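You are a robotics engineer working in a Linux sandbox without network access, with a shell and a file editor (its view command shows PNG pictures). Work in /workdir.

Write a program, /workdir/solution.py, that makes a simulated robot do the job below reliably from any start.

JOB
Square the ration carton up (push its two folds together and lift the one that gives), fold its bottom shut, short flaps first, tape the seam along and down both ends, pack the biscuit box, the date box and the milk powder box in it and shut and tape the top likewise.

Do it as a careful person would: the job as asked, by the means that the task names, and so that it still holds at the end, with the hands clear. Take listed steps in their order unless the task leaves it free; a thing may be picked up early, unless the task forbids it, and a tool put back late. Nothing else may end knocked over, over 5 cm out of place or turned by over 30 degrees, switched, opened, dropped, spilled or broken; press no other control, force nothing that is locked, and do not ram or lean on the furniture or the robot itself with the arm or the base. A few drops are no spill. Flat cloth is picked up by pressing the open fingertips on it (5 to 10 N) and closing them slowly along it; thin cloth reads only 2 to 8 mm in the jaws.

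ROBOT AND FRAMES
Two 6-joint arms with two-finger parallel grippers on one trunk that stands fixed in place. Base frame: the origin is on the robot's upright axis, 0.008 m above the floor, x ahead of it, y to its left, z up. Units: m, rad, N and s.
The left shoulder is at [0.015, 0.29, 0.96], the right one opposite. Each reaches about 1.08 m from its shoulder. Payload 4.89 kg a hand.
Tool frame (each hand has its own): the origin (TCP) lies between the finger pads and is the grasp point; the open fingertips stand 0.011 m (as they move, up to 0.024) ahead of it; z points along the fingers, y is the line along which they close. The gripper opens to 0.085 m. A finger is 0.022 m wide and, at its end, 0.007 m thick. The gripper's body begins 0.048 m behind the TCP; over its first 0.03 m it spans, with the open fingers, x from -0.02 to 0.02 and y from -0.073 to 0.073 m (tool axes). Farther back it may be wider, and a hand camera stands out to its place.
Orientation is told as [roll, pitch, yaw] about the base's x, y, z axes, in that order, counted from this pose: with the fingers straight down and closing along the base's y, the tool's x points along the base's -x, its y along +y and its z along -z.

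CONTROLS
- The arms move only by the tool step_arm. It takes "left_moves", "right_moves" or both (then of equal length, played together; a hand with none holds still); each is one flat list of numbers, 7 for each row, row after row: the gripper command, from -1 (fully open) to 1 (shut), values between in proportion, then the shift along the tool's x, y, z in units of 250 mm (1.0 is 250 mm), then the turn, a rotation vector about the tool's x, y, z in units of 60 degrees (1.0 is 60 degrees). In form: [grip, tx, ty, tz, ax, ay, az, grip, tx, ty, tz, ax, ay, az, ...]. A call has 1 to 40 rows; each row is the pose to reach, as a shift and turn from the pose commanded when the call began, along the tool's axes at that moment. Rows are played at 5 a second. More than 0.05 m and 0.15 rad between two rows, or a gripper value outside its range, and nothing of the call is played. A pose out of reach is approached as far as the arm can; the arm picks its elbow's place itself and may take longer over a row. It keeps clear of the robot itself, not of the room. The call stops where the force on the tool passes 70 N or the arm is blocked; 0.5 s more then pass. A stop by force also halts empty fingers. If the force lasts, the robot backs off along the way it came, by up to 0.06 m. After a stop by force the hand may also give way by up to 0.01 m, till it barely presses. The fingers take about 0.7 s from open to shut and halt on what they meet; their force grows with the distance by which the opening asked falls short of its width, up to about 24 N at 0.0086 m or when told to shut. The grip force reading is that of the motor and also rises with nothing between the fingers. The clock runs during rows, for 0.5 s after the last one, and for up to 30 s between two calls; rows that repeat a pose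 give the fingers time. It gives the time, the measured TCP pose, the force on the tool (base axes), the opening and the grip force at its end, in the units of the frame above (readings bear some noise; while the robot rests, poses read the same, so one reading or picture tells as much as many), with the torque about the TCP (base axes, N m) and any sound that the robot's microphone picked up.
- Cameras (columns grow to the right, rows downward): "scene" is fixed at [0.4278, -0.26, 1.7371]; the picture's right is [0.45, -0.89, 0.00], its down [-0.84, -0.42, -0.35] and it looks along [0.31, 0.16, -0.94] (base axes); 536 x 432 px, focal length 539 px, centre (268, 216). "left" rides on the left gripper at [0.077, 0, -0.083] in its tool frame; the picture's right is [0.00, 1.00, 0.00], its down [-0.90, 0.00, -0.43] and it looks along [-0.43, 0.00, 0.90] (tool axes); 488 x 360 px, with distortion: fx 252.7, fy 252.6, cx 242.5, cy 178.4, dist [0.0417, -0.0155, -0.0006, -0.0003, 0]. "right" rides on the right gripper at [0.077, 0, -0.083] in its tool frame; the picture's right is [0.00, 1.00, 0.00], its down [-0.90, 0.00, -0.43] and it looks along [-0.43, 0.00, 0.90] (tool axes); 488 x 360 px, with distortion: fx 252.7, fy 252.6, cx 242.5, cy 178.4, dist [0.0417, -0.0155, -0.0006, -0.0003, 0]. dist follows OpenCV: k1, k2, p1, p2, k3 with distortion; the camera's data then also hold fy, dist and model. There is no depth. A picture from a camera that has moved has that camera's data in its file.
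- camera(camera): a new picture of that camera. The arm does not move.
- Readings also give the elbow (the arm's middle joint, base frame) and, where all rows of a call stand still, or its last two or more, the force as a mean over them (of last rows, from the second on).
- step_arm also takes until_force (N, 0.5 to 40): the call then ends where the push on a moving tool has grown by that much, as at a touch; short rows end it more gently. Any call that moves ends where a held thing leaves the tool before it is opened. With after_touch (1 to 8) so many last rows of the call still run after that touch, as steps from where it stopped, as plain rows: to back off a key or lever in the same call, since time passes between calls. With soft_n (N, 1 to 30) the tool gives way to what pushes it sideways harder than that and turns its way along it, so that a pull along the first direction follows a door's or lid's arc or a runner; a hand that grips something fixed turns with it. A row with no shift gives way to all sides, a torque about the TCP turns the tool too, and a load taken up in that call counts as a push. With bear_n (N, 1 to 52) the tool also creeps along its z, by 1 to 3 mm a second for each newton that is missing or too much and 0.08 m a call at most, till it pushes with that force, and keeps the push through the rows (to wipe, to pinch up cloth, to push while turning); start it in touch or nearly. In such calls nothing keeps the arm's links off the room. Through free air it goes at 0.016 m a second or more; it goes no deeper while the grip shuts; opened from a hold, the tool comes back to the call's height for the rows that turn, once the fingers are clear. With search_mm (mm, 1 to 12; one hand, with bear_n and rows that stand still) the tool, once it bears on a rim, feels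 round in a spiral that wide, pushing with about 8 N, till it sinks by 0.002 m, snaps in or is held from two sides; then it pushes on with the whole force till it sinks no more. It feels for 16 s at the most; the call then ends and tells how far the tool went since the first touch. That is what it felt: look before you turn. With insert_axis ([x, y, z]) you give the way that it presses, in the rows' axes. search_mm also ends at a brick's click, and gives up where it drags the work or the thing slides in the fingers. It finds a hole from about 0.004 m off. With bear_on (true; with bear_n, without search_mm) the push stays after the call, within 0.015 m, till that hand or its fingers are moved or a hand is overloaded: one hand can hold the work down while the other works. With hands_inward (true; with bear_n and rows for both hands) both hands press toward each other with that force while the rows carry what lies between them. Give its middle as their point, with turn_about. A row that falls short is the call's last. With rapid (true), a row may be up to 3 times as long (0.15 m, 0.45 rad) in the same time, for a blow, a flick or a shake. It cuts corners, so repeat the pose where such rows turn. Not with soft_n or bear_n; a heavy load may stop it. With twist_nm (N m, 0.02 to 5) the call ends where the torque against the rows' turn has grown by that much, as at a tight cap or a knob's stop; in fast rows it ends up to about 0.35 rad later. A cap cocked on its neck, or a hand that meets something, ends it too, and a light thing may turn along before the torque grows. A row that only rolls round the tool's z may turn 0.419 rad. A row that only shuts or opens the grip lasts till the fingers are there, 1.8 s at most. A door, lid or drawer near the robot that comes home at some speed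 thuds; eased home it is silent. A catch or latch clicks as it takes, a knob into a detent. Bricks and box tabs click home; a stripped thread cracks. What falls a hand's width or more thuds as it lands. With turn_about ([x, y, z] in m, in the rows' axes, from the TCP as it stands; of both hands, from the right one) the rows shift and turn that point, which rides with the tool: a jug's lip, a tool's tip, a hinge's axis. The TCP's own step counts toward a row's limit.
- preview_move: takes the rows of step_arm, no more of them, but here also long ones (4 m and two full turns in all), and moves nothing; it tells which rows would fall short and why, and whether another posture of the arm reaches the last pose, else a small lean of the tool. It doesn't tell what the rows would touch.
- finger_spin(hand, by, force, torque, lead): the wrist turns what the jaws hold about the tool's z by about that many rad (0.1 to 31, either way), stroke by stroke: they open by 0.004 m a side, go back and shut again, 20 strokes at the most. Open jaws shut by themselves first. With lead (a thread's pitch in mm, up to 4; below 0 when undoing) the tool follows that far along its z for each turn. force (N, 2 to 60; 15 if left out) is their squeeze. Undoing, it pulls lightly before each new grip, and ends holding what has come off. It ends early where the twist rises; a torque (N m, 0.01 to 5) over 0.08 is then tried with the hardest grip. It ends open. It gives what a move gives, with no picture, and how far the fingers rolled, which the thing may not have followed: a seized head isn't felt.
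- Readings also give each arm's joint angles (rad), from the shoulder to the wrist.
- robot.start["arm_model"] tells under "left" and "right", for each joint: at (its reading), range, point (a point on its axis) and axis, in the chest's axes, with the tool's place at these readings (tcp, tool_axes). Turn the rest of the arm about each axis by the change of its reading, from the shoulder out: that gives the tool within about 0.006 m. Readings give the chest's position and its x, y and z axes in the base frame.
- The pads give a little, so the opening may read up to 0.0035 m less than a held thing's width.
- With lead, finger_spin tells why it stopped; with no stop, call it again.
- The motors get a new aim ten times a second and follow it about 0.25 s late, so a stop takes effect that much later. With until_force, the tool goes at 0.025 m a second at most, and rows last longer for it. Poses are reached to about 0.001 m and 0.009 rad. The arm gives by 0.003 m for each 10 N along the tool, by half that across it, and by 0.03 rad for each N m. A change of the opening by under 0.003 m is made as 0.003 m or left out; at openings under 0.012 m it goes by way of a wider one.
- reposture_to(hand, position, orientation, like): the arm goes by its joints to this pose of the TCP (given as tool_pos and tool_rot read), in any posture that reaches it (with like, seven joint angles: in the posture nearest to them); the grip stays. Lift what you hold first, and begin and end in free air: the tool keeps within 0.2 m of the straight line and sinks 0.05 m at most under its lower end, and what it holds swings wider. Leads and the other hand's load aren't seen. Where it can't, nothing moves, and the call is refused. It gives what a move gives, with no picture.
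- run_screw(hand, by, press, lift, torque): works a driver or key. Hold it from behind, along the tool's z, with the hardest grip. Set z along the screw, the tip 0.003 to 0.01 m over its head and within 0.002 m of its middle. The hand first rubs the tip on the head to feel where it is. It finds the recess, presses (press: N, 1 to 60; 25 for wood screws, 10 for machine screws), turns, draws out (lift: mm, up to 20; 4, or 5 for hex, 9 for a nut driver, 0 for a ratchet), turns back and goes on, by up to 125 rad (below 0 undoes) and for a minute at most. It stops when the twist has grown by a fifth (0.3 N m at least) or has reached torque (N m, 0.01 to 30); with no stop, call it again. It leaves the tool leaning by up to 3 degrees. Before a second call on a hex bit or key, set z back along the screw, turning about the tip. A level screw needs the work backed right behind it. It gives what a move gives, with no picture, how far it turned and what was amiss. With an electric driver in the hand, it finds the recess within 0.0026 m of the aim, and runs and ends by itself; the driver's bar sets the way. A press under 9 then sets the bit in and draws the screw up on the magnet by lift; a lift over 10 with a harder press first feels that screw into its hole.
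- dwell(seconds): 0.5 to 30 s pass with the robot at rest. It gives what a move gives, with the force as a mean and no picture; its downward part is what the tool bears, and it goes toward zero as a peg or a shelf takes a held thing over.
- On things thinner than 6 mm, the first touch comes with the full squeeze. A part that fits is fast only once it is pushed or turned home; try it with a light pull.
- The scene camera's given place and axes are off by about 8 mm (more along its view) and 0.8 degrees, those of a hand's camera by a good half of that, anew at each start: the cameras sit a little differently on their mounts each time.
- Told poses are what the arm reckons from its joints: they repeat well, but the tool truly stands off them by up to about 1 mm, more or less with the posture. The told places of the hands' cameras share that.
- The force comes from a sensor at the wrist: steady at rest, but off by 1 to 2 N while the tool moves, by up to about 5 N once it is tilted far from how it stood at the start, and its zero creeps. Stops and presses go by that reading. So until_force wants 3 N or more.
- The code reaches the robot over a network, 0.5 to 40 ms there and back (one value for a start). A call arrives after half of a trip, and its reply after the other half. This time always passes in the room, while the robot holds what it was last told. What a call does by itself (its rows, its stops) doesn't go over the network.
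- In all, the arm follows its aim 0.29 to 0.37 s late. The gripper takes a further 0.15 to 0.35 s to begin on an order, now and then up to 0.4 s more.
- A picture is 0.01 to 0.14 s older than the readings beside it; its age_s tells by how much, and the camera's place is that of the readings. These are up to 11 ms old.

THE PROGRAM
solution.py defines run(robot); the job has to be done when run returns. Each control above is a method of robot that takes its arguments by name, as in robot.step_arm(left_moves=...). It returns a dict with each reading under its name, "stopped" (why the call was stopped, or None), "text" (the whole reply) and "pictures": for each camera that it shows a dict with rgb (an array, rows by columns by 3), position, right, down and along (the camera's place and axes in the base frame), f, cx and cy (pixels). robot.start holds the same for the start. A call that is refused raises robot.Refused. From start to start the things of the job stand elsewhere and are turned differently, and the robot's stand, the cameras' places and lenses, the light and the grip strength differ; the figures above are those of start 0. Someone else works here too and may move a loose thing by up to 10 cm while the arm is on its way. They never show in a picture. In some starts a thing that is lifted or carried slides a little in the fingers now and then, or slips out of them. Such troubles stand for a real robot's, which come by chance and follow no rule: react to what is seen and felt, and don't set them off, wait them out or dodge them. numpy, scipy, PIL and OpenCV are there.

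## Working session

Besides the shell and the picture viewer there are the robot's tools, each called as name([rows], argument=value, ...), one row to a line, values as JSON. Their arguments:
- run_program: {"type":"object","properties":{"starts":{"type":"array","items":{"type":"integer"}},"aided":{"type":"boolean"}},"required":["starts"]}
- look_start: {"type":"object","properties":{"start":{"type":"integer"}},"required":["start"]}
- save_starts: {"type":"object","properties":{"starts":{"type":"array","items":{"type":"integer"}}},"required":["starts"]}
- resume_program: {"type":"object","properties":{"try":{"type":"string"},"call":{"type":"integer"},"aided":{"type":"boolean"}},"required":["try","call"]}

Start 0 reads:
time_s: 0.0
left_tool_pos: [0.5496, 0.1091, 0.9738]
left_tool_rot: [0.0, 0.0, 0.0]
left_wrist_force: [0.0, 0.0, 0.0]
left_ft_torque: [0.0, 0.0, 0.0]
left_grip_width: 0.0852
left_gripper_force: 0.0
left_joint angles: [0.333, 0.25, 0.0, 1.731, 1.981, 1.571, 0.332]
left_elbow: [0.157, 0.3791, 1.3719]
right_tool_pos: [0.5835, -0.4159, 0.9786]
right_tool_rot: [-0.002, 0.0, -0.002]
right_wrist_force: [0.0, 0.0, 0.0]
right_ft_torque: [0.0, 0.0, 0.0]
right_grip_width: 0.0852
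right_gripper_force: 0.0
right_joint angles: [-0.251, 0.115, 0.0, 1.881, 1.997, 1.571, -0.25]
right_elbow: [0.1089, -0.425, 1.382]
chest position: [0.0, -0.0001, 0.96]
chest axes: [[1.0, 0.0, 0.0], [0.0, 1.0, 0.0], [0.0, 0.0, 1.0]]
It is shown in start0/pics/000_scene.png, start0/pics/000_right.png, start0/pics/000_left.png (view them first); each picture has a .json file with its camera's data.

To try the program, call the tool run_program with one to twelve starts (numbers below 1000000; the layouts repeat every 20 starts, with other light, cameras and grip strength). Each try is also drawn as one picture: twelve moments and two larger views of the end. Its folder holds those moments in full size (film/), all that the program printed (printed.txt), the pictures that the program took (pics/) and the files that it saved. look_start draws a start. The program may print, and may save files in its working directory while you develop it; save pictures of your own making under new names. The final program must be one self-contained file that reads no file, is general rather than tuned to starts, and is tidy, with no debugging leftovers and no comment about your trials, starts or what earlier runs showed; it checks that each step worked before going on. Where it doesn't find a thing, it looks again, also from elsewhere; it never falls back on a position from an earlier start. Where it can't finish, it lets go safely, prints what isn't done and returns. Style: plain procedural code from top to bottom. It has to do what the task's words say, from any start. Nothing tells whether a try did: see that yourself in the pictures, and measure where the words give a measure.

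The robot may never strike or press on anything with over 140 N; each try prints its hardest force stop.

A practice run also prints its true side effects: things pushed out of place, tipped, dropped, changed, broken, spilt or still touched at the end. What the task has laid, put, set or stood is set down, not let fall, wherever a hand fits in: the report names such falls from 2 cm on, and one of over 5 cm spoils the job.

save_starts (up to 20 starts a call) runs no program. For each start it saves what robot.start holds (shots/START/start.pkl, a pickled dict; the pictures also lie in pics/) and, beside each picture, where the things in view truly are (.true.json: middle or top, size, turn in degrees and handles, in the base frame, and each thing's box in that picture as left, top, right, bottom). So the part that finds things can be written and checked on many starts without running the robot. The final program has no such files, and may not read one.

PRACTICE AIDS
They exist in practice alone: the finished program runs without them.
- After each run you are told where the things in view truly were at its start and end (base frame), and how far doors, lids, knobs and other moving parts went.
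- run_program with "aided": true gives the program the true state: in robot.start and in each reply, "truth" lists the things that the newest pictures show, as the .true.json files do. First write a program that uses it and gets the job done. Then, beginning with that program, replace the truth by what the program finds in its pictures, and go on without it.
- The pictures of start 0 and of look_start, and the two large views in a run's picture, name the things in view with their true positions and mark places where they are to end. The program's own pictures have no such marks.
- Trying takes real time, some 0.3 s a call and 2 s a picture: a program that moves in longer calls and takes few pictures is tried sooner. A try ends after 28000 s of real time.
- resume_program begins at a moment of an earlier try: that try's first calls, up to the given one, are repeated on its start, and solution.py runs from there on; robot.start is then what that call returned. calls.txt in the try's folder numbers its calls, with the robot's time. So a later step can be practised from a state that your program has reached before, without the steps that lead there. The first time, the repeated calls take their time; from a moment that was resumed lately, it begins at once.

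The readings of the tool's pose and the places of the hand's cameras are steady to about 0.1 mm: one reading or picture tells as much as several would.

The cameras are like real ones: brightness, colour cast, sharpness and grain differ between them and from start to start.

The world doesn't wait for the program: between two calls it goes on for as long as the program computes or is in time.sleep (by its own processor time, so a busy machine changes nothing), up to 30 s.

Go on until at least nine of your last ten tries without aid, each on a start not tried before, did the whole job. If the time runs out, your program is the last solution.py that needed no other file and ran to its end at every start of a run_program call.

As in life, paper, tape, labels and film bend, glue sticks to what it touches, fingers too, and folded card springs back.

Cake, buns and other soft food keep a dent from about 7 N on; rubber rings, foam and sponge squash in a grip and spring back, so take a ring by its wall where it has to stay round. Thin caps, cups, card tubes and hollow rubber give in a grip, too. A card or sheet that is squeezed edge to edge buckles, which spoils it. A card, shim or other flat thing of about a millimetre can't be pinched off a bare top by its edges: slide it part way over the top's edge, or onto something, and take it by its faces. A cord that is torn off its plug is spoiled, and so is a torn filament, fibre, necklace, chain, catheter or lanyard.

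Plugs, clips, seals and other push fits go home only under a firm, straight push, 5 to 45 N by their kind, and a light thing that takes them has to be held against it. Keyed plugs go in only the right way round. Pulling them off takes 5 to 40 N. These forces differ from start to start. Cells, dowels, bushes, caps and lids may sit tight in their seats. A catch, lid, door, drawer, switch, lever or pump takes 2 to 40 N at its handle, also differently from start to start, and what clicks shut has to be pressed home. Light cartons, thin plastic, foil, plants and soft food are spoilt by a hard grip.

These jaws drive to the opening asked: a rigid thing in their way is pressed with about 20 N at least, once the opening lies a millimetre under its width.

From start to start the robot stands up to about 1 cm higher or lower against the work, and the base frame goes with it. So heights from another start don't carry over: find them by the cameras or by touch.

```bash
cd /workdir; ls -laR . | head -50; cat start0/pics/*.json; nproc; free -g
```

```text
.:
total 16
drwxr-xr-x  4 agent agent 4096 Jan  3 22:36 .
drwxr-xr-x 22 root  root  4096 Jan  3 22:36 ..
drwxr-xr-x  2 agent agent 4096 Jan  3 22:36 pics
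drwxr-xr-x  3 agent agent 4096 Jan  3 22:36 start0

./pics:
total 8
drwxr-xr-x 2 agent agent 4096 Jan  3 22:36 .
drwxr-xr-x 4 agent agent 4096 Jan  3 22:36 ..

./start0:
total 12
drwxr-xr-x 3 agent agent 4096 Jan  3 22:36 .
drwxr-xr-x 4 agent agent 4096 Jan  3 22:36 ..
drwxr-xr-x 2 agent agent 4096 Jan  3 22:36 pics

./start0/pics:
total 868
drwxr-xr-x 2 agent agent   4096 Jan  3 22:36 .
drwxr-xr-x 3 agent agent   4096 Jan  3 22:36 ..
-rw-r--r-- 1 agent agent    277 Jan  1  1970 000_left.json
-rw-r--r-- 1 agent agent 261753 Jan  1  1970 000_left.png
-rw-r--r-- 1 agent agent    276 Jan  1  1970 000_right.json
-rw-r--r-- 1 agent agent 234118 Jan  1  1970 000_right.png
-rw-r--r-- 1 agent agent    194 Jan  1  1970 000_scene.json
-rw-r--r-- 1 agent agent 368324 Jan  1  1970 000_scene.png
{"position": [0.4732, 0.1095, 1.0569], "right": [0.0007, 1.0, -0.0003], "down": [0.9031, -0.0006, 0.4294], "along": [0.4294, -0.0005, -0.9031], "f": 252.7, "cx": 242.5, "cy": 178.4, "fy": 252.6, "dist": [0.0417, -0.0155, -0.0006, -0.0003, 0], "model": "radial", "age_s": 0.039}{"position": [0.507, -0.4159, 1.0602], "right": [0.0017, 1.0, -0.0011], "down": [0.9033, -0.0011, 0.4292], "along": [0.4292, -0.0018, -0.9033], "f": 252.7, "cx": 242.5, "cy": 178.4, "fy": 252.6, "dist": [0.0417, -0.0155, -0.0006, -0.0003, 0], "model": "radial", "age_s": 0.05}{"position": [0.4278, -0.26, 1.7371], "right": [0.4501, -0.893, 0.0], "down": [-0.8377, -0.4222, -0.3465], "along": [0.3095, 0.156, -0.938], "f": 538.9, "cx": 268.0, "cy": 216.0, "age_s": 0.034}2
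               total        used        free      shared  buff/cache   available
Mem:               3           0           3           0           0           3
Swap:              0           0           0
```

View /workdir/start0/pics/000_scene.png

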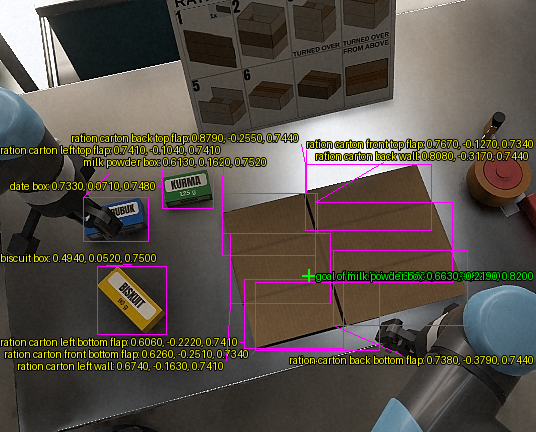

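View /workdir/start0/pics/000_right.png

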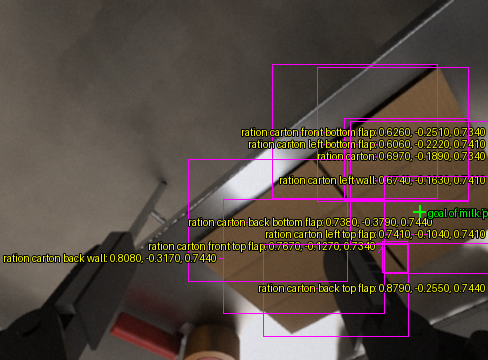

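View /workdir/start0/pics/000_left.png

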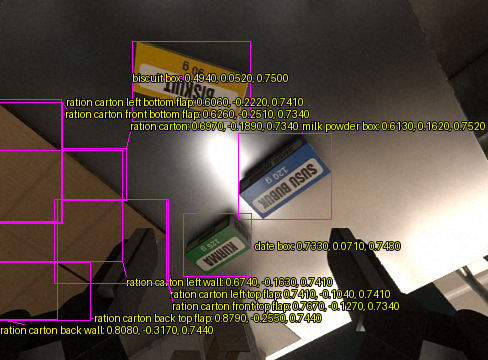

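save_starts(starts=[0,1,2,3,4,5,6,7,8,9,10,11,12,13,14,15,16,17,18,19])

```text
shots/0: start.pkl, pics/000_scene.true.json, pics/000_right.true.json, pics/000_left.true.json
shots/1: start.pkl, pics/000_scene.true.json, pics/000_right.true.json, pics/000_left.true.json
shots/2: start.pkl, pics/000_scene.true.json, pics/000_right.true.json, pics/000_left.true.json
shots/3: start.pkl, pics/000_scene.true.json, pics/000_right.true.json, pics/000_left.true.json
shots/4: start.pkl, pics/000_scene.true.json, pics/000_right.true.json, pics/000_left.true.json
shots/5: start.pkl, pics/000_scene.true.json, pics/000_right.true.json, pics/000_left.true.json
shots/6: start.pkl, pics/000_scene.true.json, pics/000_right.true.json, pics/000_left.true.json
shots/7: start.pkl, pics/000_scene.true.json, pics/000_right.true.json, pics/000_left.true.json
shots/8: start.pkl, pics/000_scene.true.json, pics/000_right.true.json, pics/000_left.true.json
shots/9: start.pkl, pics/000_scene.true.json, pics/000_right.true.json, pics/000_left.true.json
shots/10: start.pkl, pics/000_scene.true.json, pics/000_right.true.json, pics/000_left.true.json
shots/11: start.pkl, pics/000_scene.true.json, pics/000_right.true.json, pics/000_left.true.json
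shots/12: start.pkl, pics/000_scene.true.json, pics/000_right.true.json, pics/000_left.true.json
shots/13: start.pkl, pics/000_scene.true.json, pics/000_right.true.json, pics/000_left.true.json
shots/14: start.pkl, pics/000_scene.true.json, pics/000_right.true.json, pics/000_left.true.json
shots/15: start.pkl, pics/000_scene.true.json, pics/000_right.true.json, pics/000_left.true.json
shots/16: start.pkl, pics/000_scene.true.json, pics/000_right.true.json, pics/000_left.true.json
shots/17: start.pkl, pics/000_scene.true.json, pics/000_right.true.json, pics/000_left.true.json
shots/18: start.pkl, pics/000_scene.true.json, pics/000_right.true.json, pics/000_left.true.json
shots/19: start.pkl, pics/000_scene.true.json, pics/000_right.true.json, pics/000_left.true.json
```

look_start(start=1)

```text
time_s: 0.0
left_tool_pos: [0.5603, 0.0213, 1.0384]
left_tool_rot: [0.0, 0.0, 0.0]
left_wrist_force: [0.0, 0.0, 0.0]
left_ft_torque: [0.0, 0.0, 0.0]
left_grip_width: 0.0852
left_gripper_force: 0.1
left_joint angles: [0.461, 0.34, 0.0, 1.438, 1.777, 1.571, 0.463]
left_elbow: [0.184, 0.3511, 1.361]
right_tool_pos: [0.5585, -0.4967, 1.0022]
right_tool_rot: [0.002, -0.001, 0.0]
right_wrist_force: [0.0, 0.0, 0.0]
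right_ft_torque: [0.0, 0.0, 0.0]
right_grip_width: 0.0852
right_gripper_force: 0.1
right_joint angles: [-0.422, 0.047, 0.0, 1.89, 1.939, 1.569, -0.422]
right_elbow: [0.0811, -0.4221, 1.3851]
chest position: [-0.0002, -0.0001, 0.9601]
chest axes: [[1.0, 0.0, 0.0], [0.0, 1.0, 0.0], [0.0, 0.0, 1.0]]
pictures: runs/002_start1/pics/000_scene.png, runs/002_start1/pics/000_right.png, runs/002_start1/pics/000_left.png
```

```bash
cd /workdir; ls shots/0 shots/0/pics; cat shots/0/pics/000_scene.true.json; echo; python3 -c "
import pickle
d=pickle.load(open('shots/0/start.pkl','rb'))
for k,v in d.items():
    if k!='pictures': print(k,v)
for k,v in d['pictures'].items():
    print(k,{a:(b if a!='rgb' else b.shape) for a,b in v.items()})
"; python3 -V; pip list 2>/dev/null
```

```text
shots/0:
pics
start.pkl

shots/0/pics:
000_left.json
000_left.png
000_left.true.json
000_right.json
000_right.png
000_right.true.json
000_scene.json
000_scene.png
000_scene.true.json
{"time_s": 0.0, "things": [{"name": "ration carton", "centre": [0.697, -0.189, 0.734], "size": [0.24, 0.101, 0.004], "yaw": -49.0, "tilt": 0, "foot_top_z": [0.732, 0.735]}, {"name": "biscuit box", "centre": [0.494, 0.052, 0.75], "size": [0.12, 0.05, 0.036], "yaw": -106.0, "tilt": 0, "foot_top_z": [0.732, 0.768], "box": [97, 266, 166, 334]}, {"name": "ration carton inside", "top": [0.663, -0.219, 0.82], "size": [0.228, 0.158], "yaw": -49.0}, {"name": "date box", "centre": [0.733, 0.071, 0.748], "size": [0.09, 0.054, 0.032], "yaw": -52.0, "tilt": 0, "foot_top_z": [0.732, 0.764], "box": [162, 169, 213, 208]}, {"name": "milk powder box", "centre": [0.613, 0.162, 0.752], "size": [0.11, 0.052, 0.04], "yaw": -49.0, "tilt": 0, "foot_top_z": [0.732, 0.772], "box": [83, 197, 148, 241]}, {"name": "ration carton back bottom flap",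 "centre": [0.738, -0.379, 0.744], "handles": [[0.737, -0.431, 0.744]], "moves": "turns", "axis": [0.66, -0.75, 0.0], "pivot": [0.77, -0.35, 0.744], "now": 0.0, "shut_open": [90.0, 0.0], "box": [333, 250, 467, 325]}, {"name": "ration carton front bottom flap", "centre": [0.626, -0.251, 0.734], "handles": [[0.574, -0.244, 0.734]], "moves": "turns", "axis": [-0.66, 0.75, 0.0], "pivot": [0.658, -0.222, 0.734], "now": 0.0, "shut_open": [90.0, 0.0], "box": [255, 282, 379, 350]}, {"name": "ration carton left bottom flap", "centre": [0.606, -0.222, 0.741], "handles": [[0.598, -0.265, 0.742]], "moves": "turns", "axis": [0.66, -0.75, 0.03], "pivot": [0.638, -0.193, 0.741], "now": 0.0, "shut_open": [90.0, 0.0], "box": [244, 279, 343, 348]}, {"name": "ration carton back wall", "centre": [0.808, -0.317, 0.744], "moves": "turns", "axis": [-0.75, -0.66, 0.0], "pivot": [0.887, -0.408, 0.742], "now": 178.0, "shut_open": [90.0, 0.0], "box": [315, 202, 452, 282]}, {"name": "ration carton left wall", "centre": [0.674, -0.163, 0.741], "moves": "turns", "axis": [-0.75, -0.66, 0.0], "pivot": [0.729, -0.227, 0.742], "now": 2.0, "shut_open": [90.0, 0.0], "box": [230, 233, 330, 303]}, {"name": "ration carton left top flap", "centre": [0.741, -0.104, 0.741], "handles": [[0.767, -0.081, 0.741]], "moves": "turns", "axis": [-0.66, 0.75, -0.03], "pivot": [0.709, -0.132, 0.741], "now": 0.0, "shut_open": [90.0, 0.0], "box": [222, 193, 315, 255]}, {"name": "ration carton front top flap", "centre": [0.767, -0.127, 0.734], "handles": [[0.793, -0.105, 0.734]], "moves": "turns", "axis": [0.66, -0.75, 0.0], "pivot": [0.735, -0.156, 0.734], "now": 0.0, "shut_open": [90.0, 0.0], "box": [222, 193, 317, 233]}, {"name": "ration carton back top flap", "centre": [0.879, -0.255, 0.744], "handles": [[0.905, -0.233, 0.744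]], "moves": "turns", "axis": [-0.66, 0.75, 0.0], "pivot": [0.846, -0.284, 0.744], "now": 0.0, "shut_open": [90.0, 0.0], "box": [305, 164, 431, 230]}]}
stopped None
text time_s: 0.0
left_tool_pos: [0.5496, 0.1091, 0.9738]
left_tool_rot: [0.0, 0.0, 0.0]
left_wrist_force: [0.0, 0.0, 0.0]
left_ft_torque: [0.0, 0.0, 0.0]
left_grip_width: 0.0852
left_gripper_force: 0.0
left_joint angles: [0.333, 0.25, 0.0, 1.731, 1.981, 1.571, 0.332]
left_elbow: [0.157, 0.3791, 1.3719]
right_tool_pos: [0.5835, -0.4159, 0.9786]
right_tool_rot: [-0.002, 0.0, -0.002]
right_wrist_force: [0.0, 0.0, 0.0]
right_ft_torque: [0.0, 0.0, 0.0]
right_grip_width: 0.0852
right_gripper_force: 0.0
right_joint angles: [-0.251, 0.115, 0.0, 1.881, 1.997, 1.571, -0.25]
right_elbow: [0.1089, -0.425, 1.382]
chest position: [0.0, -0.0001, 0.96]
chest axes: [[1.0, 0.0, 0.0], [0.0, 1.0, 0.0], [0.0, 0.0, 1.0]]
time_s 0.0
left_tool_pos [0.5496, 0.1091, 0.9738]
left_tool_rot [0.0, 0.0, 0.0]
left_wrist_force [0.0, 0.0, 0.0]
left_ft_torque [0.0, 0.0, 0.0]
left_grip_width 0.0852
left_gripper_force 0.0
left_joint angles [0.333, 0.25, 0.0, 1.731, 1.981, 1.571, 0.332]
left_elbow [0.157, 0.3791, 1.3719]
right_tool_pos [0.5835, -0.4159, 0.9786]
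right_tool_rot [-0.002, 0.0, -0.002]
right_wrist_force [0.0, 0.0, 0.0]
right_ft_torque [0.0, 0.0, 0.0]
right_grip_width 0.0852
right_gripper_force 0.0
right_joint angles [-0.251, 0.115, 0.0, 1.881, 1.997, 1.571, -0.25]
right_elbow [0.1089, -0.425, 1.382]
chest position [0.0, -0.0001, 0.96]
chest axes [[1.0, 0.0, 0.0], [0.0, 1.0, 0.0], [0.0, 0.0, 1.0]]
arm_model {'left': {'at': [0.33249, 0.24906, 0.0, 1.73119, 1.98025, 1.5708, 0.33231], 'range': [[-2.96706, 2.96706], [-1.65806, 1.95477], [0.0, 0.0], [0.03491, 2.86234], [-1.15192, 4.76475], [-2.96706, 2.96706], [-3.05433, 3.05433]], 'point': [[0.06, 0.42, 0.0], [0.015, 0.2896, 0.0], [0.015, 0.2896, 0.0], [0.1567, 0.3792, 0.4119], [0.4966, 0.2618, 0.2558], [0.4552, 0.1418, 0.2558], [0.5497, 0.1091, 0.1558]], 'axis': [[0.0, 0.0, -1.0], [0.3264, 0.9452, 0.0], [0.0, 0.0, 0.0], [0.3264, 0.9452, 0.0], [-0.3264, -0.9452, 0.0], [0.9452, -0.3264, -0.0001], [0.0001, 0.0, 1.0]], 'slides': [False, False, False, False, False, False, False], 'tcp': [0.5497, 0.1091, 0.0138], 'tool_axes': [[-1.0, 0.0001, 0.0001], [0.0001, 1.0, 0.0], [-0.0001, 0.0, -1.0]]}, 'right': {'at': [-0.25045, 0.11519, 0.0, 1.88059, 1.99613, 1.57167, -0.24941], 'range': [[-2.96706, 2.96706], [-1.65806, 1.95477], [0.0, 0.0], [0.03491, 2.86234], [-1.15192, 4.76475], [-2.96706, 2.96706], [-3.05433, 3.05433]], 'point': [[0.06, -0.42, 0.0], [0.0942, -0.2863, 0.0], [0.0942, -0.2863, 0.0], [0.1091, -0.4253, 0.4222], [0.455, -0.5138, 0.2605], [0.4865, -0.3908, 0.2605], [0.5834, -0.4157, 0.1606]], 'axis': [[0.0, 0.0, 1.0], [0.2479, 0.9688, 0.0], [0.0, 0.0, 0.0], [0.2479, 0.9688, 0.0], [-0.2479, -0.9688, 0.0], [-0.9688, 0.2479, -0.0003], [0.0001, -0.0009, -1.0]], 'slides': [False, False, False, False, False, False, False], 'tcp': [0.5834, -0.4158, 0.0185], 'tool_axes': [[-1.0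, 0.0011, -0.0001], [0.0011, 1.0, -0.0009], [0.0001, -0.0009, -1.0]]}}
scene {'position': array([ 0.4278, -0.26  ,  1.7371]), 'right': array([ 0.4501, -0.893 ,  0.    ]), 'down': array([-0.8377, -0.4222, -0.3465]), 'along': array([ 0.3095,  0.156 , -0.938 ]), 'f': 538.9, 'cx': 268.0, 'cy': 216.0, 'age_s': 0.034, 'rgb': (432, 536, 3)}
right {'position': array([ 0.507 , -0.4159,  1.0602]), 'right': array([ 0.0017,  1.    , -0.0011]), 'down': array([ 0.9033, -0.0011,  0.4292]), 'along': array([ 0.4292, -0.0018, -0.9033]), 'f': 252.7, 'cx': 242.5, 'cy': 178.4, 'fy': 252.6, 'dist': array([ 0.0417, -0.0155, -0.0006, -0.0003,  0.    ]), 'model': 'radial', 'age_s': 0.05, 'rgb': (360, 488, 3)}
left {'position': array([0.4732, 0.1095, 1.0569]), 'right': array([ 7.e-04,  1.e+00, -3.e-04]), 'down': array([ 9.031e-01, -6.000e-04,  4.294e-01]), 'along': array([ 4.294e-01, -5.000e-04, -9.031e-01]), 'f': 252.7, 'cx': 242.5, 'cy': 178.4, 'fy': 252.6, 'dist': array([ 0.0417, -0.0155, -0.0006, -0.0003,  0.    ]), 'model': 'radial', 'age_s': 0.039, 'rgb': (360, 488, 3)}
Python 3.13.15
```

View /workdir/runs/002_start1/pics/000_scene.png

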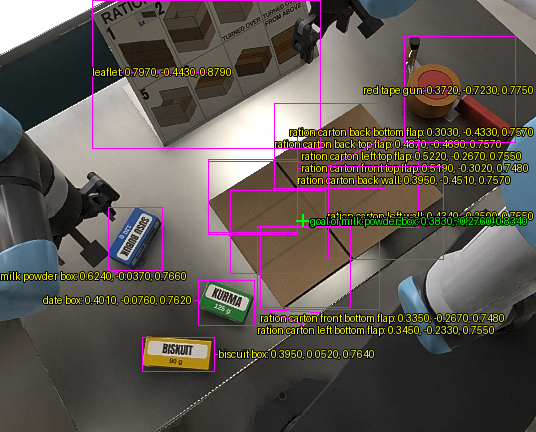

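```bash
cd /workdir; mkdir -p v; cat > mont.py <<'E'
import sys
from PIL import Image, ImageDraw
def mont(files,out,cols=3,scale=1.0,labels=None):
    ims=[Image.open(f).convert('RGB') if isinstance(f,str) else f for f in files]
    w=max(i.size[0] for i in ims);h=max(i.size[1] for i in ims)
    w=int(w*scale);h=int(h*scale)
    rows=(len(ims)+cols-1)//cols
    M=Image.new('RGB',(w*cols,h*rows))
    for k,i in enumerate(ims):
        i=i.resize((int(i.size[0]*scale),int(i.size[1]*scale)),Image.LANCZOS)
        d=ImageDraw.Draw(i); d.text((3,3),labels[k] if labels else (files[k][-28:] if isinstance(files[k],str) else str(k)),fill=(255,255,0))
        M.paste(i,((k%cols)*w,(k//cols)*h))
    M.save(out)
if __name__=='__main__':
    mont(sys.argv[4:],sys.argv[1],int(sys.argv[2]),float(sys.argv[3]))
E
python3 mont.py v/a.png 3 1 shots/{0,1,2,3,4,5,6,7,8}/pics/000_scene.png
python3 mont.py v/b.png 4 0.85 shots/{9,10,11,12,13,14,15,16,17,18,19}/pics/000_scene.png
python3 - <<'E'
import json,glob
for s in range(20):
    T={}
    for c in ('scene','left','right'):
        for t in json.load(open(f'shots/{s}/pics/000_{c}.true.json'))['things']:
            T.setdefault(t['name'],t)
    print('==',s)
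    for n,t in T.items():
        if 'flap' in n or 'wall' in n: continue
        print('  ',n,{k:v for k,v in t.items() if k not in('name','box','tilt')})
E
```

```text
== 0
   ration carton {'centre': [0.697, -0.189, 0.734], 'size': [0.24, 0.101, 0.004], 'yaw': -49.0, 'foot_top_z': [0.732, 0.735]}
   biscuit box {'centre': [0.494, 0.052, 0.75], 'size': [0.12, 0.05, 0.036], 'yaw': -106.0, 'foot_top_z': [0.732, 0.768]}
   ration carton inside {'top': [0.663, -0.219, 0.82], 'size': [0.228, 0.158], 'yaw': -49.0}
   date box {'centre': [0.733, 0.071, 0.748], 'size': [0.09, 0.054, 0.032], 'yaw': -52.0, 'foot_top_z': [0.732, 0.764]}
   milk powder box {'centre': [0.613, 0.162, 0.752], 'size': [0.11, 0.052, 0.04], 'yaw': -49.0, 'foot_top_z': [0.732, 0.772]}
== 1
   ration carton {'centre': [0.427, -0.284, 0.748], 'size': [0.24, 0.101, 0.004], 'yaw': -101.0, 'foot_top_z': [0.746, 0.749]}
   biscuit box {'centre': [0.395, 0.052, 0.764], 'size': [0.12, 0.05, 0.036], 'yaw': -140.0, 'foot_top_z': [0.746, 0.782]}
   ration carton inside {'top': [0.383, -0.276, 0.834], 'size': [0.228, 0.158], 'yaw': -101.0}
   date box {'centre': [0.401, -0.076, 0.762], 'size': [0.09, 0.054, 0.032], 'yaw': -157.0, 'foot_top_z': [0.746, 0.778]}
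   milk powder box {'centre': [0.624, -0.037, 0.766], 'size': [0.11, 0.052, 0.04], 'yaw': 108.0, 'foot_top_z': [0.746, 0.786]}
   leaflet {'centre': [0.797, -0.443, 0.879], 'size': [0.42, 0.193, 0.265], 'yaw': -101.0, 'foot_top_z': [0.746, 1.011]}
   red tape gun {'centre': [0.372, -0.723, 0.775], 'size': [0.307, 0.125, 0.058], 'yaw': -1.0, 'foot_top_z': [0.746, 0.804], 'handles': [[0.278, -0.739, 0.775]]}
== 2
   ration carton {'centre': [0.658, -0.137, 0.74], 'size': [0.24, 0.101, 0.004], 'yaw': -69.0, 'foot_top_z': [0.739, 0.742]}
   biscuit box {'centre': [0.456, 0.019, 0.757], 'size': [0.12, 0.05, 0.036], 'yaw': 163.0, 'foot_top_z': [0.739, 0.775]}
   ration carton inside {'top': [0.616, -0.153, 0.827], 'size': [0.228, 0.158], 'yaw': -69.0}
   date box {'centre': [0.533, 0.101, 0.755], 'size': [0.09, 0.054, 0.032], 'yaw': -44.0, 'foot_top_z': [0.739, 0.771]}
   milk powder box {'centre': [0.654, 0.161, 0.759], 'size': [0.11, 0.052, 0.04], 'yaw': 170.0, 'foot_top_z': [0.739, 0.779]}
   red tape gun {'centre': [0.924, -0.401, 0.768], 'size': [0.307, 0.125, 0.058], 'yaw': 30.0, 'foot_top_z': [0.739, 0.797], 'handles': [[0.851, -0.462, 0.768]]}
== 3
   ration carton {'centre': [0.533, -0.178, 0.745], 'size': [0.24, 0.101, 0.004], 'yaw': -82.0, 'foot_top_z': [0.743, 0.747]}
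   biscuit box {'centre': [0.33, 0.141, 0.761], 'size': [0.12, 0.05, 0.036], 'yaw': 74.0, 'foot_top_z': [0.743, 0.779]}
   ration carton inside {'top': [0.488, -0.184, 0.832], 'size': [0.228, 0.158], 'yaw': -82.0}
   date box {'centre': [0.465, 0.098, 0.759], 'size': [0.09, 0.054, 0.032], 'yaw': 60.0, 'foot_top_z': [0.743, 0.775]}
   milk powder box {'centre': [0.633, 0.176, 0.763], 'size': [0.11, 0.052, 0.04], 'yaw': -163.0, 'foot_top_z': [0.743, 0.783]}
   leaflet {'centre': [0.853, -0.134, 0.876], 'size': [0.42, 0.193, 0.265], 'yaw': -77.0, 'foot_top_z': [0.743, 1.009]}
   red tape gun {'centre': [0.635, -0.539, 0.772], 'size': [0.307, 0.125, 0.058], 'yaw': 13.0, 'foot_top_z': [0.743, 0.801], 'handles': [[0.548, -0.577, 0.772]]}
== 4
   biscuit box {'centre': [0.472, 0.186, 0.765], 'size': [0.12, 0.05, 0.036], 'yaw': 33.0, 'foot_top_z': [0.747, 0.783]}
   ration carton inside {'top': [0.299, -0.043, 0.836], 'size': [0.228, 0.158], 'yaw': -84.0}
   date box {'centre': [0.519, 0.054, 0.763], 'size': [0.09, 0.054, 0.032], 'yaw': -174.0, 'foot_top_z': [0.747, 0.779]}
   milk powder box {'centre': [0.625, 0.173, 0.767], 'size': [0.11, 0.052, 0.04], 'yaw': -28.0, 'foot_top_z': [0.747, 0.787]}
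   leaflet {'centre': [0.779, -0.187, 0.88], 'size': [0.42, 0.193, 0.265], 'yaw': -86.0, 'foot_top_z': [0.747, 1.013]}
   red tape gun {'centre': [0.472, -0.533, 0.776], 'size': [0.307, 0.125, 0.058], 'yaw': 16.0, 'foot_top_z': [0.747, 0.805], 'handles': [[0.387, -0.576, 0.776]]}
== 5
   ration carton {'centre': [0.48, -0.117, 0.732], 'size': [0.24, 0.101, 0.004], 'yaw': -88.0, 'foot_top_z': [0.73, 0.734]}
   biscuit box {'centre': [0.435, 0.238, 0.748], 'size': [0.12, 0.05, 0.036], 'yaw': -172.0, 'foot_top_z': [0.73, 0.766]}
   ration carton inside {'top': [0.435, -0.119, 0.819], 'size': [0.228, 0.158], 'yaw': -88.0}
   date box {'centre': [0.376, 0.088, 0.746], 'size': [0.09, 0.054, 0.032], 'yaw': 76.0, 'foot_top_z': [0.73, 0.762]}
   milk powder box {'centre': [0.591, 0.187, 0.75], 'size': [0.11, 0.052, 0.04], 'yaw': 45.0, 'foot_top_z': [0.73, 0.77]}
   leaflet {'centre': [0.812, -0.056, 0.863], 'size': [0.42, 0.193, 0.265], 'yaw': -85.0, 'foot_top_z': [0.73, 0.996]}
   red tape gun {'centre': [0.548, -0.479, 0.759], 'size': [0.307, 0.125, 0.058], 'yaw': 16.0, 'foot_top_z': [0.73, 0.788], 'handles': [[0.463, -0.521, 0.759]]}
== 6
   ration carton {'centre': [0.706, -0.137, 0.733], 'size': [0.24, 0.101, 0.004], 'yaw': -84.0, 'foot_top_z': [0.731, 0.735]}
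   biscuit box {'centre': [0.662, 0.176, 0.749], 'size': [0.12, 0.05, 0.036], 'yaw': -88.0, 'foot_top_z': [0.731, 0.767]}
   ration carton inside {'top': [0.662, -0.141, 0.82], 'size': [0.228, 0.158], 'yaw': -84.0}
   date box {'centre': [0.751, 0.083, 0.747], 'size': [0.09, 0.054, 0.032], 'yaw': -150.0, 'foot_top_z': [0.731, 0.763]}
   milk powder box {'centre': [0.916, 0.132, 0.751], 'size': [0.11, 0.052, 0.04], 'yaw': -61.0, 'foot_top_z': [0.731, 0.771]}
   red tape gun {'centre': [0.656, -0.504, 0.76], 'size': [0.307, 0.125, 0.058], 'yaw': 9.0, 'foot_top_z': [0.731, 0.789], 'handles': [[0.566, -0.536, 0.76]]}
== 7
   biscuit box {'centre': [0.526, 0.202, 0.75], 'size': [0.12, 0.05, 0.036], 'yaw': -42.0, 'foot_top_z': [0.732, 0.768]}
   ration carton inside {'top': [0.427, -0.074, 0.82], 'size': [0.228, 0.158], 'yaw': -83.0}
   date box {'centre': [0.803, 0.128, 0.748], 'size': [0.09, 0.054, 0.032], 'yaw': -159.0, 'foot_top_z': [0.732, 0.764]}
   milk powder box {'centre': [0.684, 0.091, 0.752], 'size': [0.11, 0.052, 0.04], 'yaw': -87.0, 'foot_top_z': [0.732, 0.772]}
   leaflet {'centre': [0.814, -0.226, 0.865], 'size': [0.42, 0.193, 0.265], 'yaw': -112.0, 'foot_top_z': [0.732, 0.997]}
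   red tape gun {'centre': [0.487, -0.475, 0.761], 'size': [0.307, 0.125, 0.058], 'yaw': -8.0, 'foot_top_z': [0.732, 0.79], 'handles': [[0.392, -0.479, 0.761]]}
== 8
   ration carton {'centre': [0.582, -0.187, 0.745], 'size': [0.24, 0.101, 0.004], 'yaw': -78.0, 'foot_top_z': [0.743, 0.747]}
   biscuit box {'centre': [0.5, 0.028, 0.761], 'size': [0.12, 0.05, 0.036], 'yaw': -14.0, 'foot_top_z': [0.743, 0.779]}
   ration carton inside {'top': [0.539, -0.196, 0.832], 'size': [0.228, 0.158], 'yaw': -78.0}
   date box {'centre': [0.443, 0.165, 0.759], 'size': [0.09, 0.054, 0.032], 'yaw': -122.0, 'foot_top_z': [0.743, 0.775]}
   milk powder box {'centre': [0.61, 0.197, 0.763], 'size': [0.11, 0.052, 0.04], 'yaw': -108.0, 'foot_top_z': [0.743, 0.783]}
   leaflet {'centre': [0.865, -0.297, 0.876], 'size': [0.42, 0.193, 0.265], 'yaw': -86.0, 'foot_top_z': [0.743, 1.009]}
   red tape gun {'centre': [0.722, -0.601, 0.772], 'size': [0.307, 0.125, 0.058], 'yaw': 6.0, 'foot_top_z': [0.743, 0.801], 'handles': [[0.631, -0.628, 0.772]]}
== 9
   biscuit box {'centre': [0.488, 0.112, 0.754], 'size': [0.12, 0.05, 0.036], 'yaw': 99.0, 'foot_top_z': [0.736, 0.772]}
   ration carton inside {'top': [0.575, -0.124, 0.824], 'size': [0.228, 0.158], 'yaw': -102.0}
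   date box {'centre': [0.608, 0.091, 0.752], 'size': [0.09, 0.054, 0.032], 'yaw': 45.0, 'foot_top_z': [0.736, 0.768]}
   milk powder box {'centre': [0.774, 0.101, 0.756], 'size': [0.11, 0.052, 0.04], 'yaw': 170.0, 'foot_top_z': [0.736, 0.776]}
   leaflet {'centre': [0.976, -0.177, 0.868], 'size': [0.42, 0.193, 0.265], 'yaw': -86.0, 'foot_top_z': [0.736, 1.001]}
   red tape gun {'centre': [0.806, -0.523, 0.765], 'size': [0.307, 0.125, 0.058], 'yaw': 2.0, 'foot_top_z': [0.736, 0.794], 'handles': [[0.713, -0.543, 0.765]]}
== 10
   biscuit box {'centre': [0.662, 0.04, 0.75], 'size': [0.12, 0.05, 0.036], 'yaw': 70.0, 'foot_top_z': [0.732, 0.768]}
   ration carton inside {'top': [0.504, -0.211, 0.82], 'size': [0.228, 0.158], 'yaw': -77.0}
   date box {'centre': [0.682, 0.219, 0.748], 'size': [0.09, 0.054, 0.032], 'yaw': 1.0, 'foot_top_z': [0.732, 0.764]}
   milk powder box {'centre': [0.469, 0.075, 0.752], 'size': [0.11, 0.052, 0.04], 'yaw': 15.0, 'foot_top_z': [0.732, 0.772]}
   red tape gun {'centre': [0.762, -0.577, 0.761], 'size': [0.307, 0.125, 0.058], 'yaw': 39.0, 'foot_top_z': [0.732, 0.79], 'handles': [[0.701, -0.65, 0.761]]}
== 11
   biscuit box {'centre': [0.819, 0.042, 0.753], 'size': [0.12, 0.05, 0.036], 'yaw': -12.0, 'foot_top_z': [0.735, 0.771]}
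   ration carton inside {'top': [0.713, -0.16, 0.824], 'size': [0.228, 0.158], 'yaw': -118.0}
   date box {'centre': [0.824, 0.218, 0.751], 'size': [0.09, 0.054, 0.032], 'yaw': 150.0, 'foot_top_z': [0.735, 0.767]}
   milk powder box {'centre': [0.936, -0.039, 0.755], 'size': [0.11, 0.052, 0.04], 'yaw': 27.0, 'foot_top_z': [0.735, 0.775]}
   red tape gun {'centre': [0.532, -0.514, 0.764], 'size': [0.307, 0.125, 0.058], 'yaw': -35.0, 'foot_top_z': [0.735, 0.793], 'handles': [[0.445, -0.475, 0.764]]}
   leaflet {'centre': [0.948, -0.451, 0.868], 'size': [0.42, 0.193, 0.265], 'yaw': -124.0, 'foot_top_z': [0.735, 1.001]}
== 12
   biscuit box {'centre': [0.344, 0.083, 0.766], 'size': [0.12, 0.05, 0.036], 'yaw': -77.0, 'foot_top_z': [0.748, 0.784]}
   ration carton inside {'top': [0.491, -0.154, 0.837], 'size': [0.228, 0.158], 'yaw': -76.0}
   date box {'centre': [0.46, 0.134, 0.764], 'size': [0.09, 0.054, 0.032], 'yaw': 62.0, 'foot_top_z': [0.748, 0.78]}
   milk powder box {'centre': [0.627, 0.077, 0.768], 'size': [0.11, 0.052, 0.04], 'yaw': -85.0, 'foot_top_z': [0.748, 0.788]}
   leaflet {'centre': [0.847, -0.153, 0.881], 'size': [0.42, 0.193, 0.265], 'yaw': -73.0, 'foot_top_z': [0.748, 1.013]}
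== 13
   ration carton {'centre': [0.42, -0.162, 0.733], 'size': [0.24, 0.101, 0.004], 'yaw': -102.0, 'foot_top_z': [0.732, 0.735]}
   biscuit box {'centre': [0.428, 0.173, 0.75], 'size': [0.12, 0.05, 0.036], 'yaw': -135.0, 'foot_top_z': [0.732, 0.768]}
   ration carton inside {'top': [0.377, -0.152, 0.82], 'size': [0.228, 0.158], 'yaw': -102.0}
   date box {'centre': [0.458, 0.03, 0.748], 'size': [0.09, 0.054, 0.032], 'yaw': 146.0, 'foot_top_z': [0.732, 0.764]}
   milk powder box {'centre': [0.609, 0.201, 0.752], 'size': [0.11, 0.052, 0.04], 'yaw': 28.0, 'foot_top_z': [0.732, 0.772]}
   leaflet {'centre': [0.72, -0.188, 0.864], 'size': [0.42, 0.193, 0.265], 'yaw': -85.0, 'foot_top_z': [0.732, 0.997]}
   red tape gun {'centre': [0.41, -0.661, 0.761], 'size': [0.307, 0.125, 0.058], 'yaw': 21.0, 'foot_top_z': [0.732, 0.79], 'handles': [[0.33, -0.711, 0.761]]}
== 14
   ration carton {'centre': [0.514, -0.212, 0.752], 'size': [0.24, 0.101, 0.004], 'yaw': -95.0, 'foot_top_z': [0.75, 0.753]}
   biscuit box {'centre': [0.333, -0.128, 0.768], 'size': [0.12, 0.05, 0.036], 'yaw': -91.0, 'foot_top_z': [0.75, 0.786]}
   ration carton inside {'top': [0.469, -0.208, 0.838], 'size': [0.228, 0.158], 'yaw': -95.0}
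   date box {'centre': [0.556, 0.065, 0.766], 'size': [0.09, 0.054, 0.032], 'yaw': 98.0, 'foot_top_z': [0.75, 0.782]}
   milk powder box {'centre': [0.646, 0.112, 0.77], 'size': [0.11, 0.052, 0.04], 'yaw': -75.0, 'foot_top_z': [0.75, 0.79]}
   red tape gun {'centre': [0.518, -0.589, 0.779], 'size': [0.307, 0.125, 0.058], 'yaw': 7.0, 'foot_top_z': [0.75, 0.808], 'handles': [[0.428, -0.617, 0.779]]}
   leaflet {'centre': [0.838, -0.322, 0.882], 'size': [0.42, 0.193, 0.265], 'yaw': -98.0, 'foot_top_z': [0.75, 1.015]}
== 15
   ration carton {'centre': [0.506, -0.181, 0.74], 'size': [0.24, 0.101, 0.004], 'yaw': -88.0, 'foot_top_z': [0.739, 0.742]}
   biscuit box {'centre': [0.526, 0.068, 0.757], 'size': [0.12, 0.05, 0.036], 'yaw': 23.0, 'foot_top_z': [0.739, 0.775]}
   ration carton inside {'top': [0.461, -0.182, 0.827], 'size': [0.228, 0.158], 'yaw': -88.0}
   date box {'centre': [0.464, 0.219, 0.755], 'size': [0.09, 0.054, 0.032], 'yaw': -50.0, 'foot_top_z': [0.739, 0.771]}
   milk powder box {'centre': [0.666, 0.105, 0.759], 'size': [0.11, 0.052, 0.04], 'yaw': 178.0, 'foot_top_z': [0.739, 0.779]}
   red tape gun {'centre': [0.685, -0.51, 0.768], 'size': [0.307, 0.125, 0.058], 'yaw': 16.0, 'foot_top_z': [0.739, 0.797], 'handles': [[0.6, -0.553, 0.768]]}
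   leaflet {'centre': [0.82, -0.158, 0.871], 'size': [0.42, 0.193, 0.265], 'yaw': -76.0, 'foot_top_z': [0.739, 1.004]}
== 16
   ration carton {'centre': [0.419, -0.167, 0.742], 'size': [0.24, 0.101, 0.004], 'yaw': -85.0, 'foot_top_z': [0.74, 0.744]}
   biscuit box {'centre': [0.298, 0.154, 0.758], 'size': [0.12, 0.05, 0.036], 'yaw': -78.0, 'foot_top_z': [0.74, 0.776]}
   ration carton inside {'top': [0.375, -0.171, 0.829], 'size': [0.228, 0.158], 'yaw': -85.0}
   date box {'centre': [0.413, 0.021, 0.756], 'size': [0.09, 0.054, 0.032], 'yaw': 152.0, 'foot_top_z': [0.74, 0.772]}
   milk powder box {'centre': [0.532, 0.141, 0.76], 'size': [0.11, 0.052, 0.04], 'yaw': -12.0, 'foot_top_z': [0.74, 0.78]}
   red tape gun {'centre': [0.49, -0.603, 0.769], 'size': [0.307, 0.125, 0.058], 'yaw': 15.0, 'foot_top_z': [0.74, 0.798], 'handles': [[0.405, -0.645, 0.769]]}
   leaflet {'centre': [0.819, -0.214, 0.873], 'size': [0.42, 0.193, 0.265], 'yaw': -85.0, 'foot_top_z': [0.74, 1.006]}
== 17
   ration carton {'centre': [0.458, -0.173, 0.745], 'size': [0.24, 0.101, 0.004], 'yaw': -100.0, 'foot_top_z': [0.743, 0.746]}
   biscuit box {'centre': [0.374, 0.062, 0.761], 'size': [0.12, 0.05, 0.036], 'yaw': -117.0, 'foot_top_z': [0.743, 0.779]}
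   ration carton inside {'top': [0.414, -0.165, 0.831], 'size': [0.228, 0.158], 'yaw': -100.0}
   date box {'centre': [0.492, 0.021, 0.759], 'size': [0.09, 0.054, 0.032], 'yaw': 146.0, 'foot_top_z': [0.743, 0.775]}
   milk powder box {'centre': [0.568, 0.163, 0.763], 'size': [0.11, 0.052, 0.04], 'yaw': -175.0, 'foot_top_z': [0.743, 0.783]}
   leaflet {'centre': [0.775, -0.236, 0.876], 'size': [0.42, 0.193, 0.265], 'yaw': -113.0, 'foot_top_z': [0.743, 1.008]}
   red tape gun {'centre': [0.469, -0.664, 0.772], 'size': [0.307, 0.125, 0.058], 'yaw': 19.0, 'foot_top_z': [0.743, 0.801], 'handles': [[0.386, -0.71, 0.772]]}
== 18
   biscuit box {'centre': [0.426, 0.159, 0.759], 'size': [0.12, 0.05, 0.036], 'yaw': -143.0, 'foot_top_z': [0.741, 0.777]}
   ration carton inside {'top': [0.43, -0.043, 0.829], 'size': [0.228, 0.158], 'yaw': -90.0}
   date box {'centre': [0.552, 0.279, 0.757], 'size': [0.09, 0.054, 0.032], 'yaw': -138.0, 'foot_top_z': [0.741, 0.773]}
   milk powder box {'centre': [0.695, 0.204, 0.761], 'size': [0.11, 0.052, 0.04], 'yaw': 22.0, 'foot_top_z': [0.741, 0.781]}
   leaflet {'centre': [0.868, -0.127, 0.873], 'size': [0.42, 0.193, 0.265], 'yaw': -90.0, 'foot_top_z': [0.741, 1.006]}
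   red tape gun {'centre': [0.505, -0.484, 0.77], 'size': [0.307, 0.125, 0.058], 'yaw': 10.0, 'foot_top_z': [0.741, 0.799], 'handles': [[0.416, -0.518, 0.77]]}
== 19
   ration carton {'centre': [0.485, -0.18, 0.75], 'size': [0.24, 0.101, 0.004], 'yaw': -104.0, 'foot_top_z': [0.748, 0.751]}
   biscuit box {'centre': [0.372, 0.06, 0.766], 'size': [0.12, 0.05, 0.036], 'yaw': -104.0, 'foot_top_z': [0.748, 0.784]}
   ration carton inside {'top': [0.442, -0.169, 0.836], 'size': [0.228, 0.158], 'yaw': -104.0}
   date box {'centre': [0.528, 0.031, 0.764], 'size': [0.09, 0.054, 0.032], 'yaw': -130.0, 'foot_top_z': [0.748, 0.78]}
   milk powder box {'centre': [0.654, 0.195, 0.768], 'size': [0.11, 0.052, 0.04], 'yaw': -179.0, 'foot_top_z': [0.748, 0.788]}
   leaflet {'centre': [0.826, -0.333, 0.881], 'size': [0.42, 0.193, 0.265], 'yaw': -105.0, 'foot_top_z': [0.748, 1.013]}
   red tape gun {'centre': [0.494, -0.686, 0.777], 'size': [0.307, 0.125, 0.058], 'yaw': 26.0, 'foot_top_z': [0.748, 0.806], 'handles': [[0.417, -0.742, 0.777]]}
```

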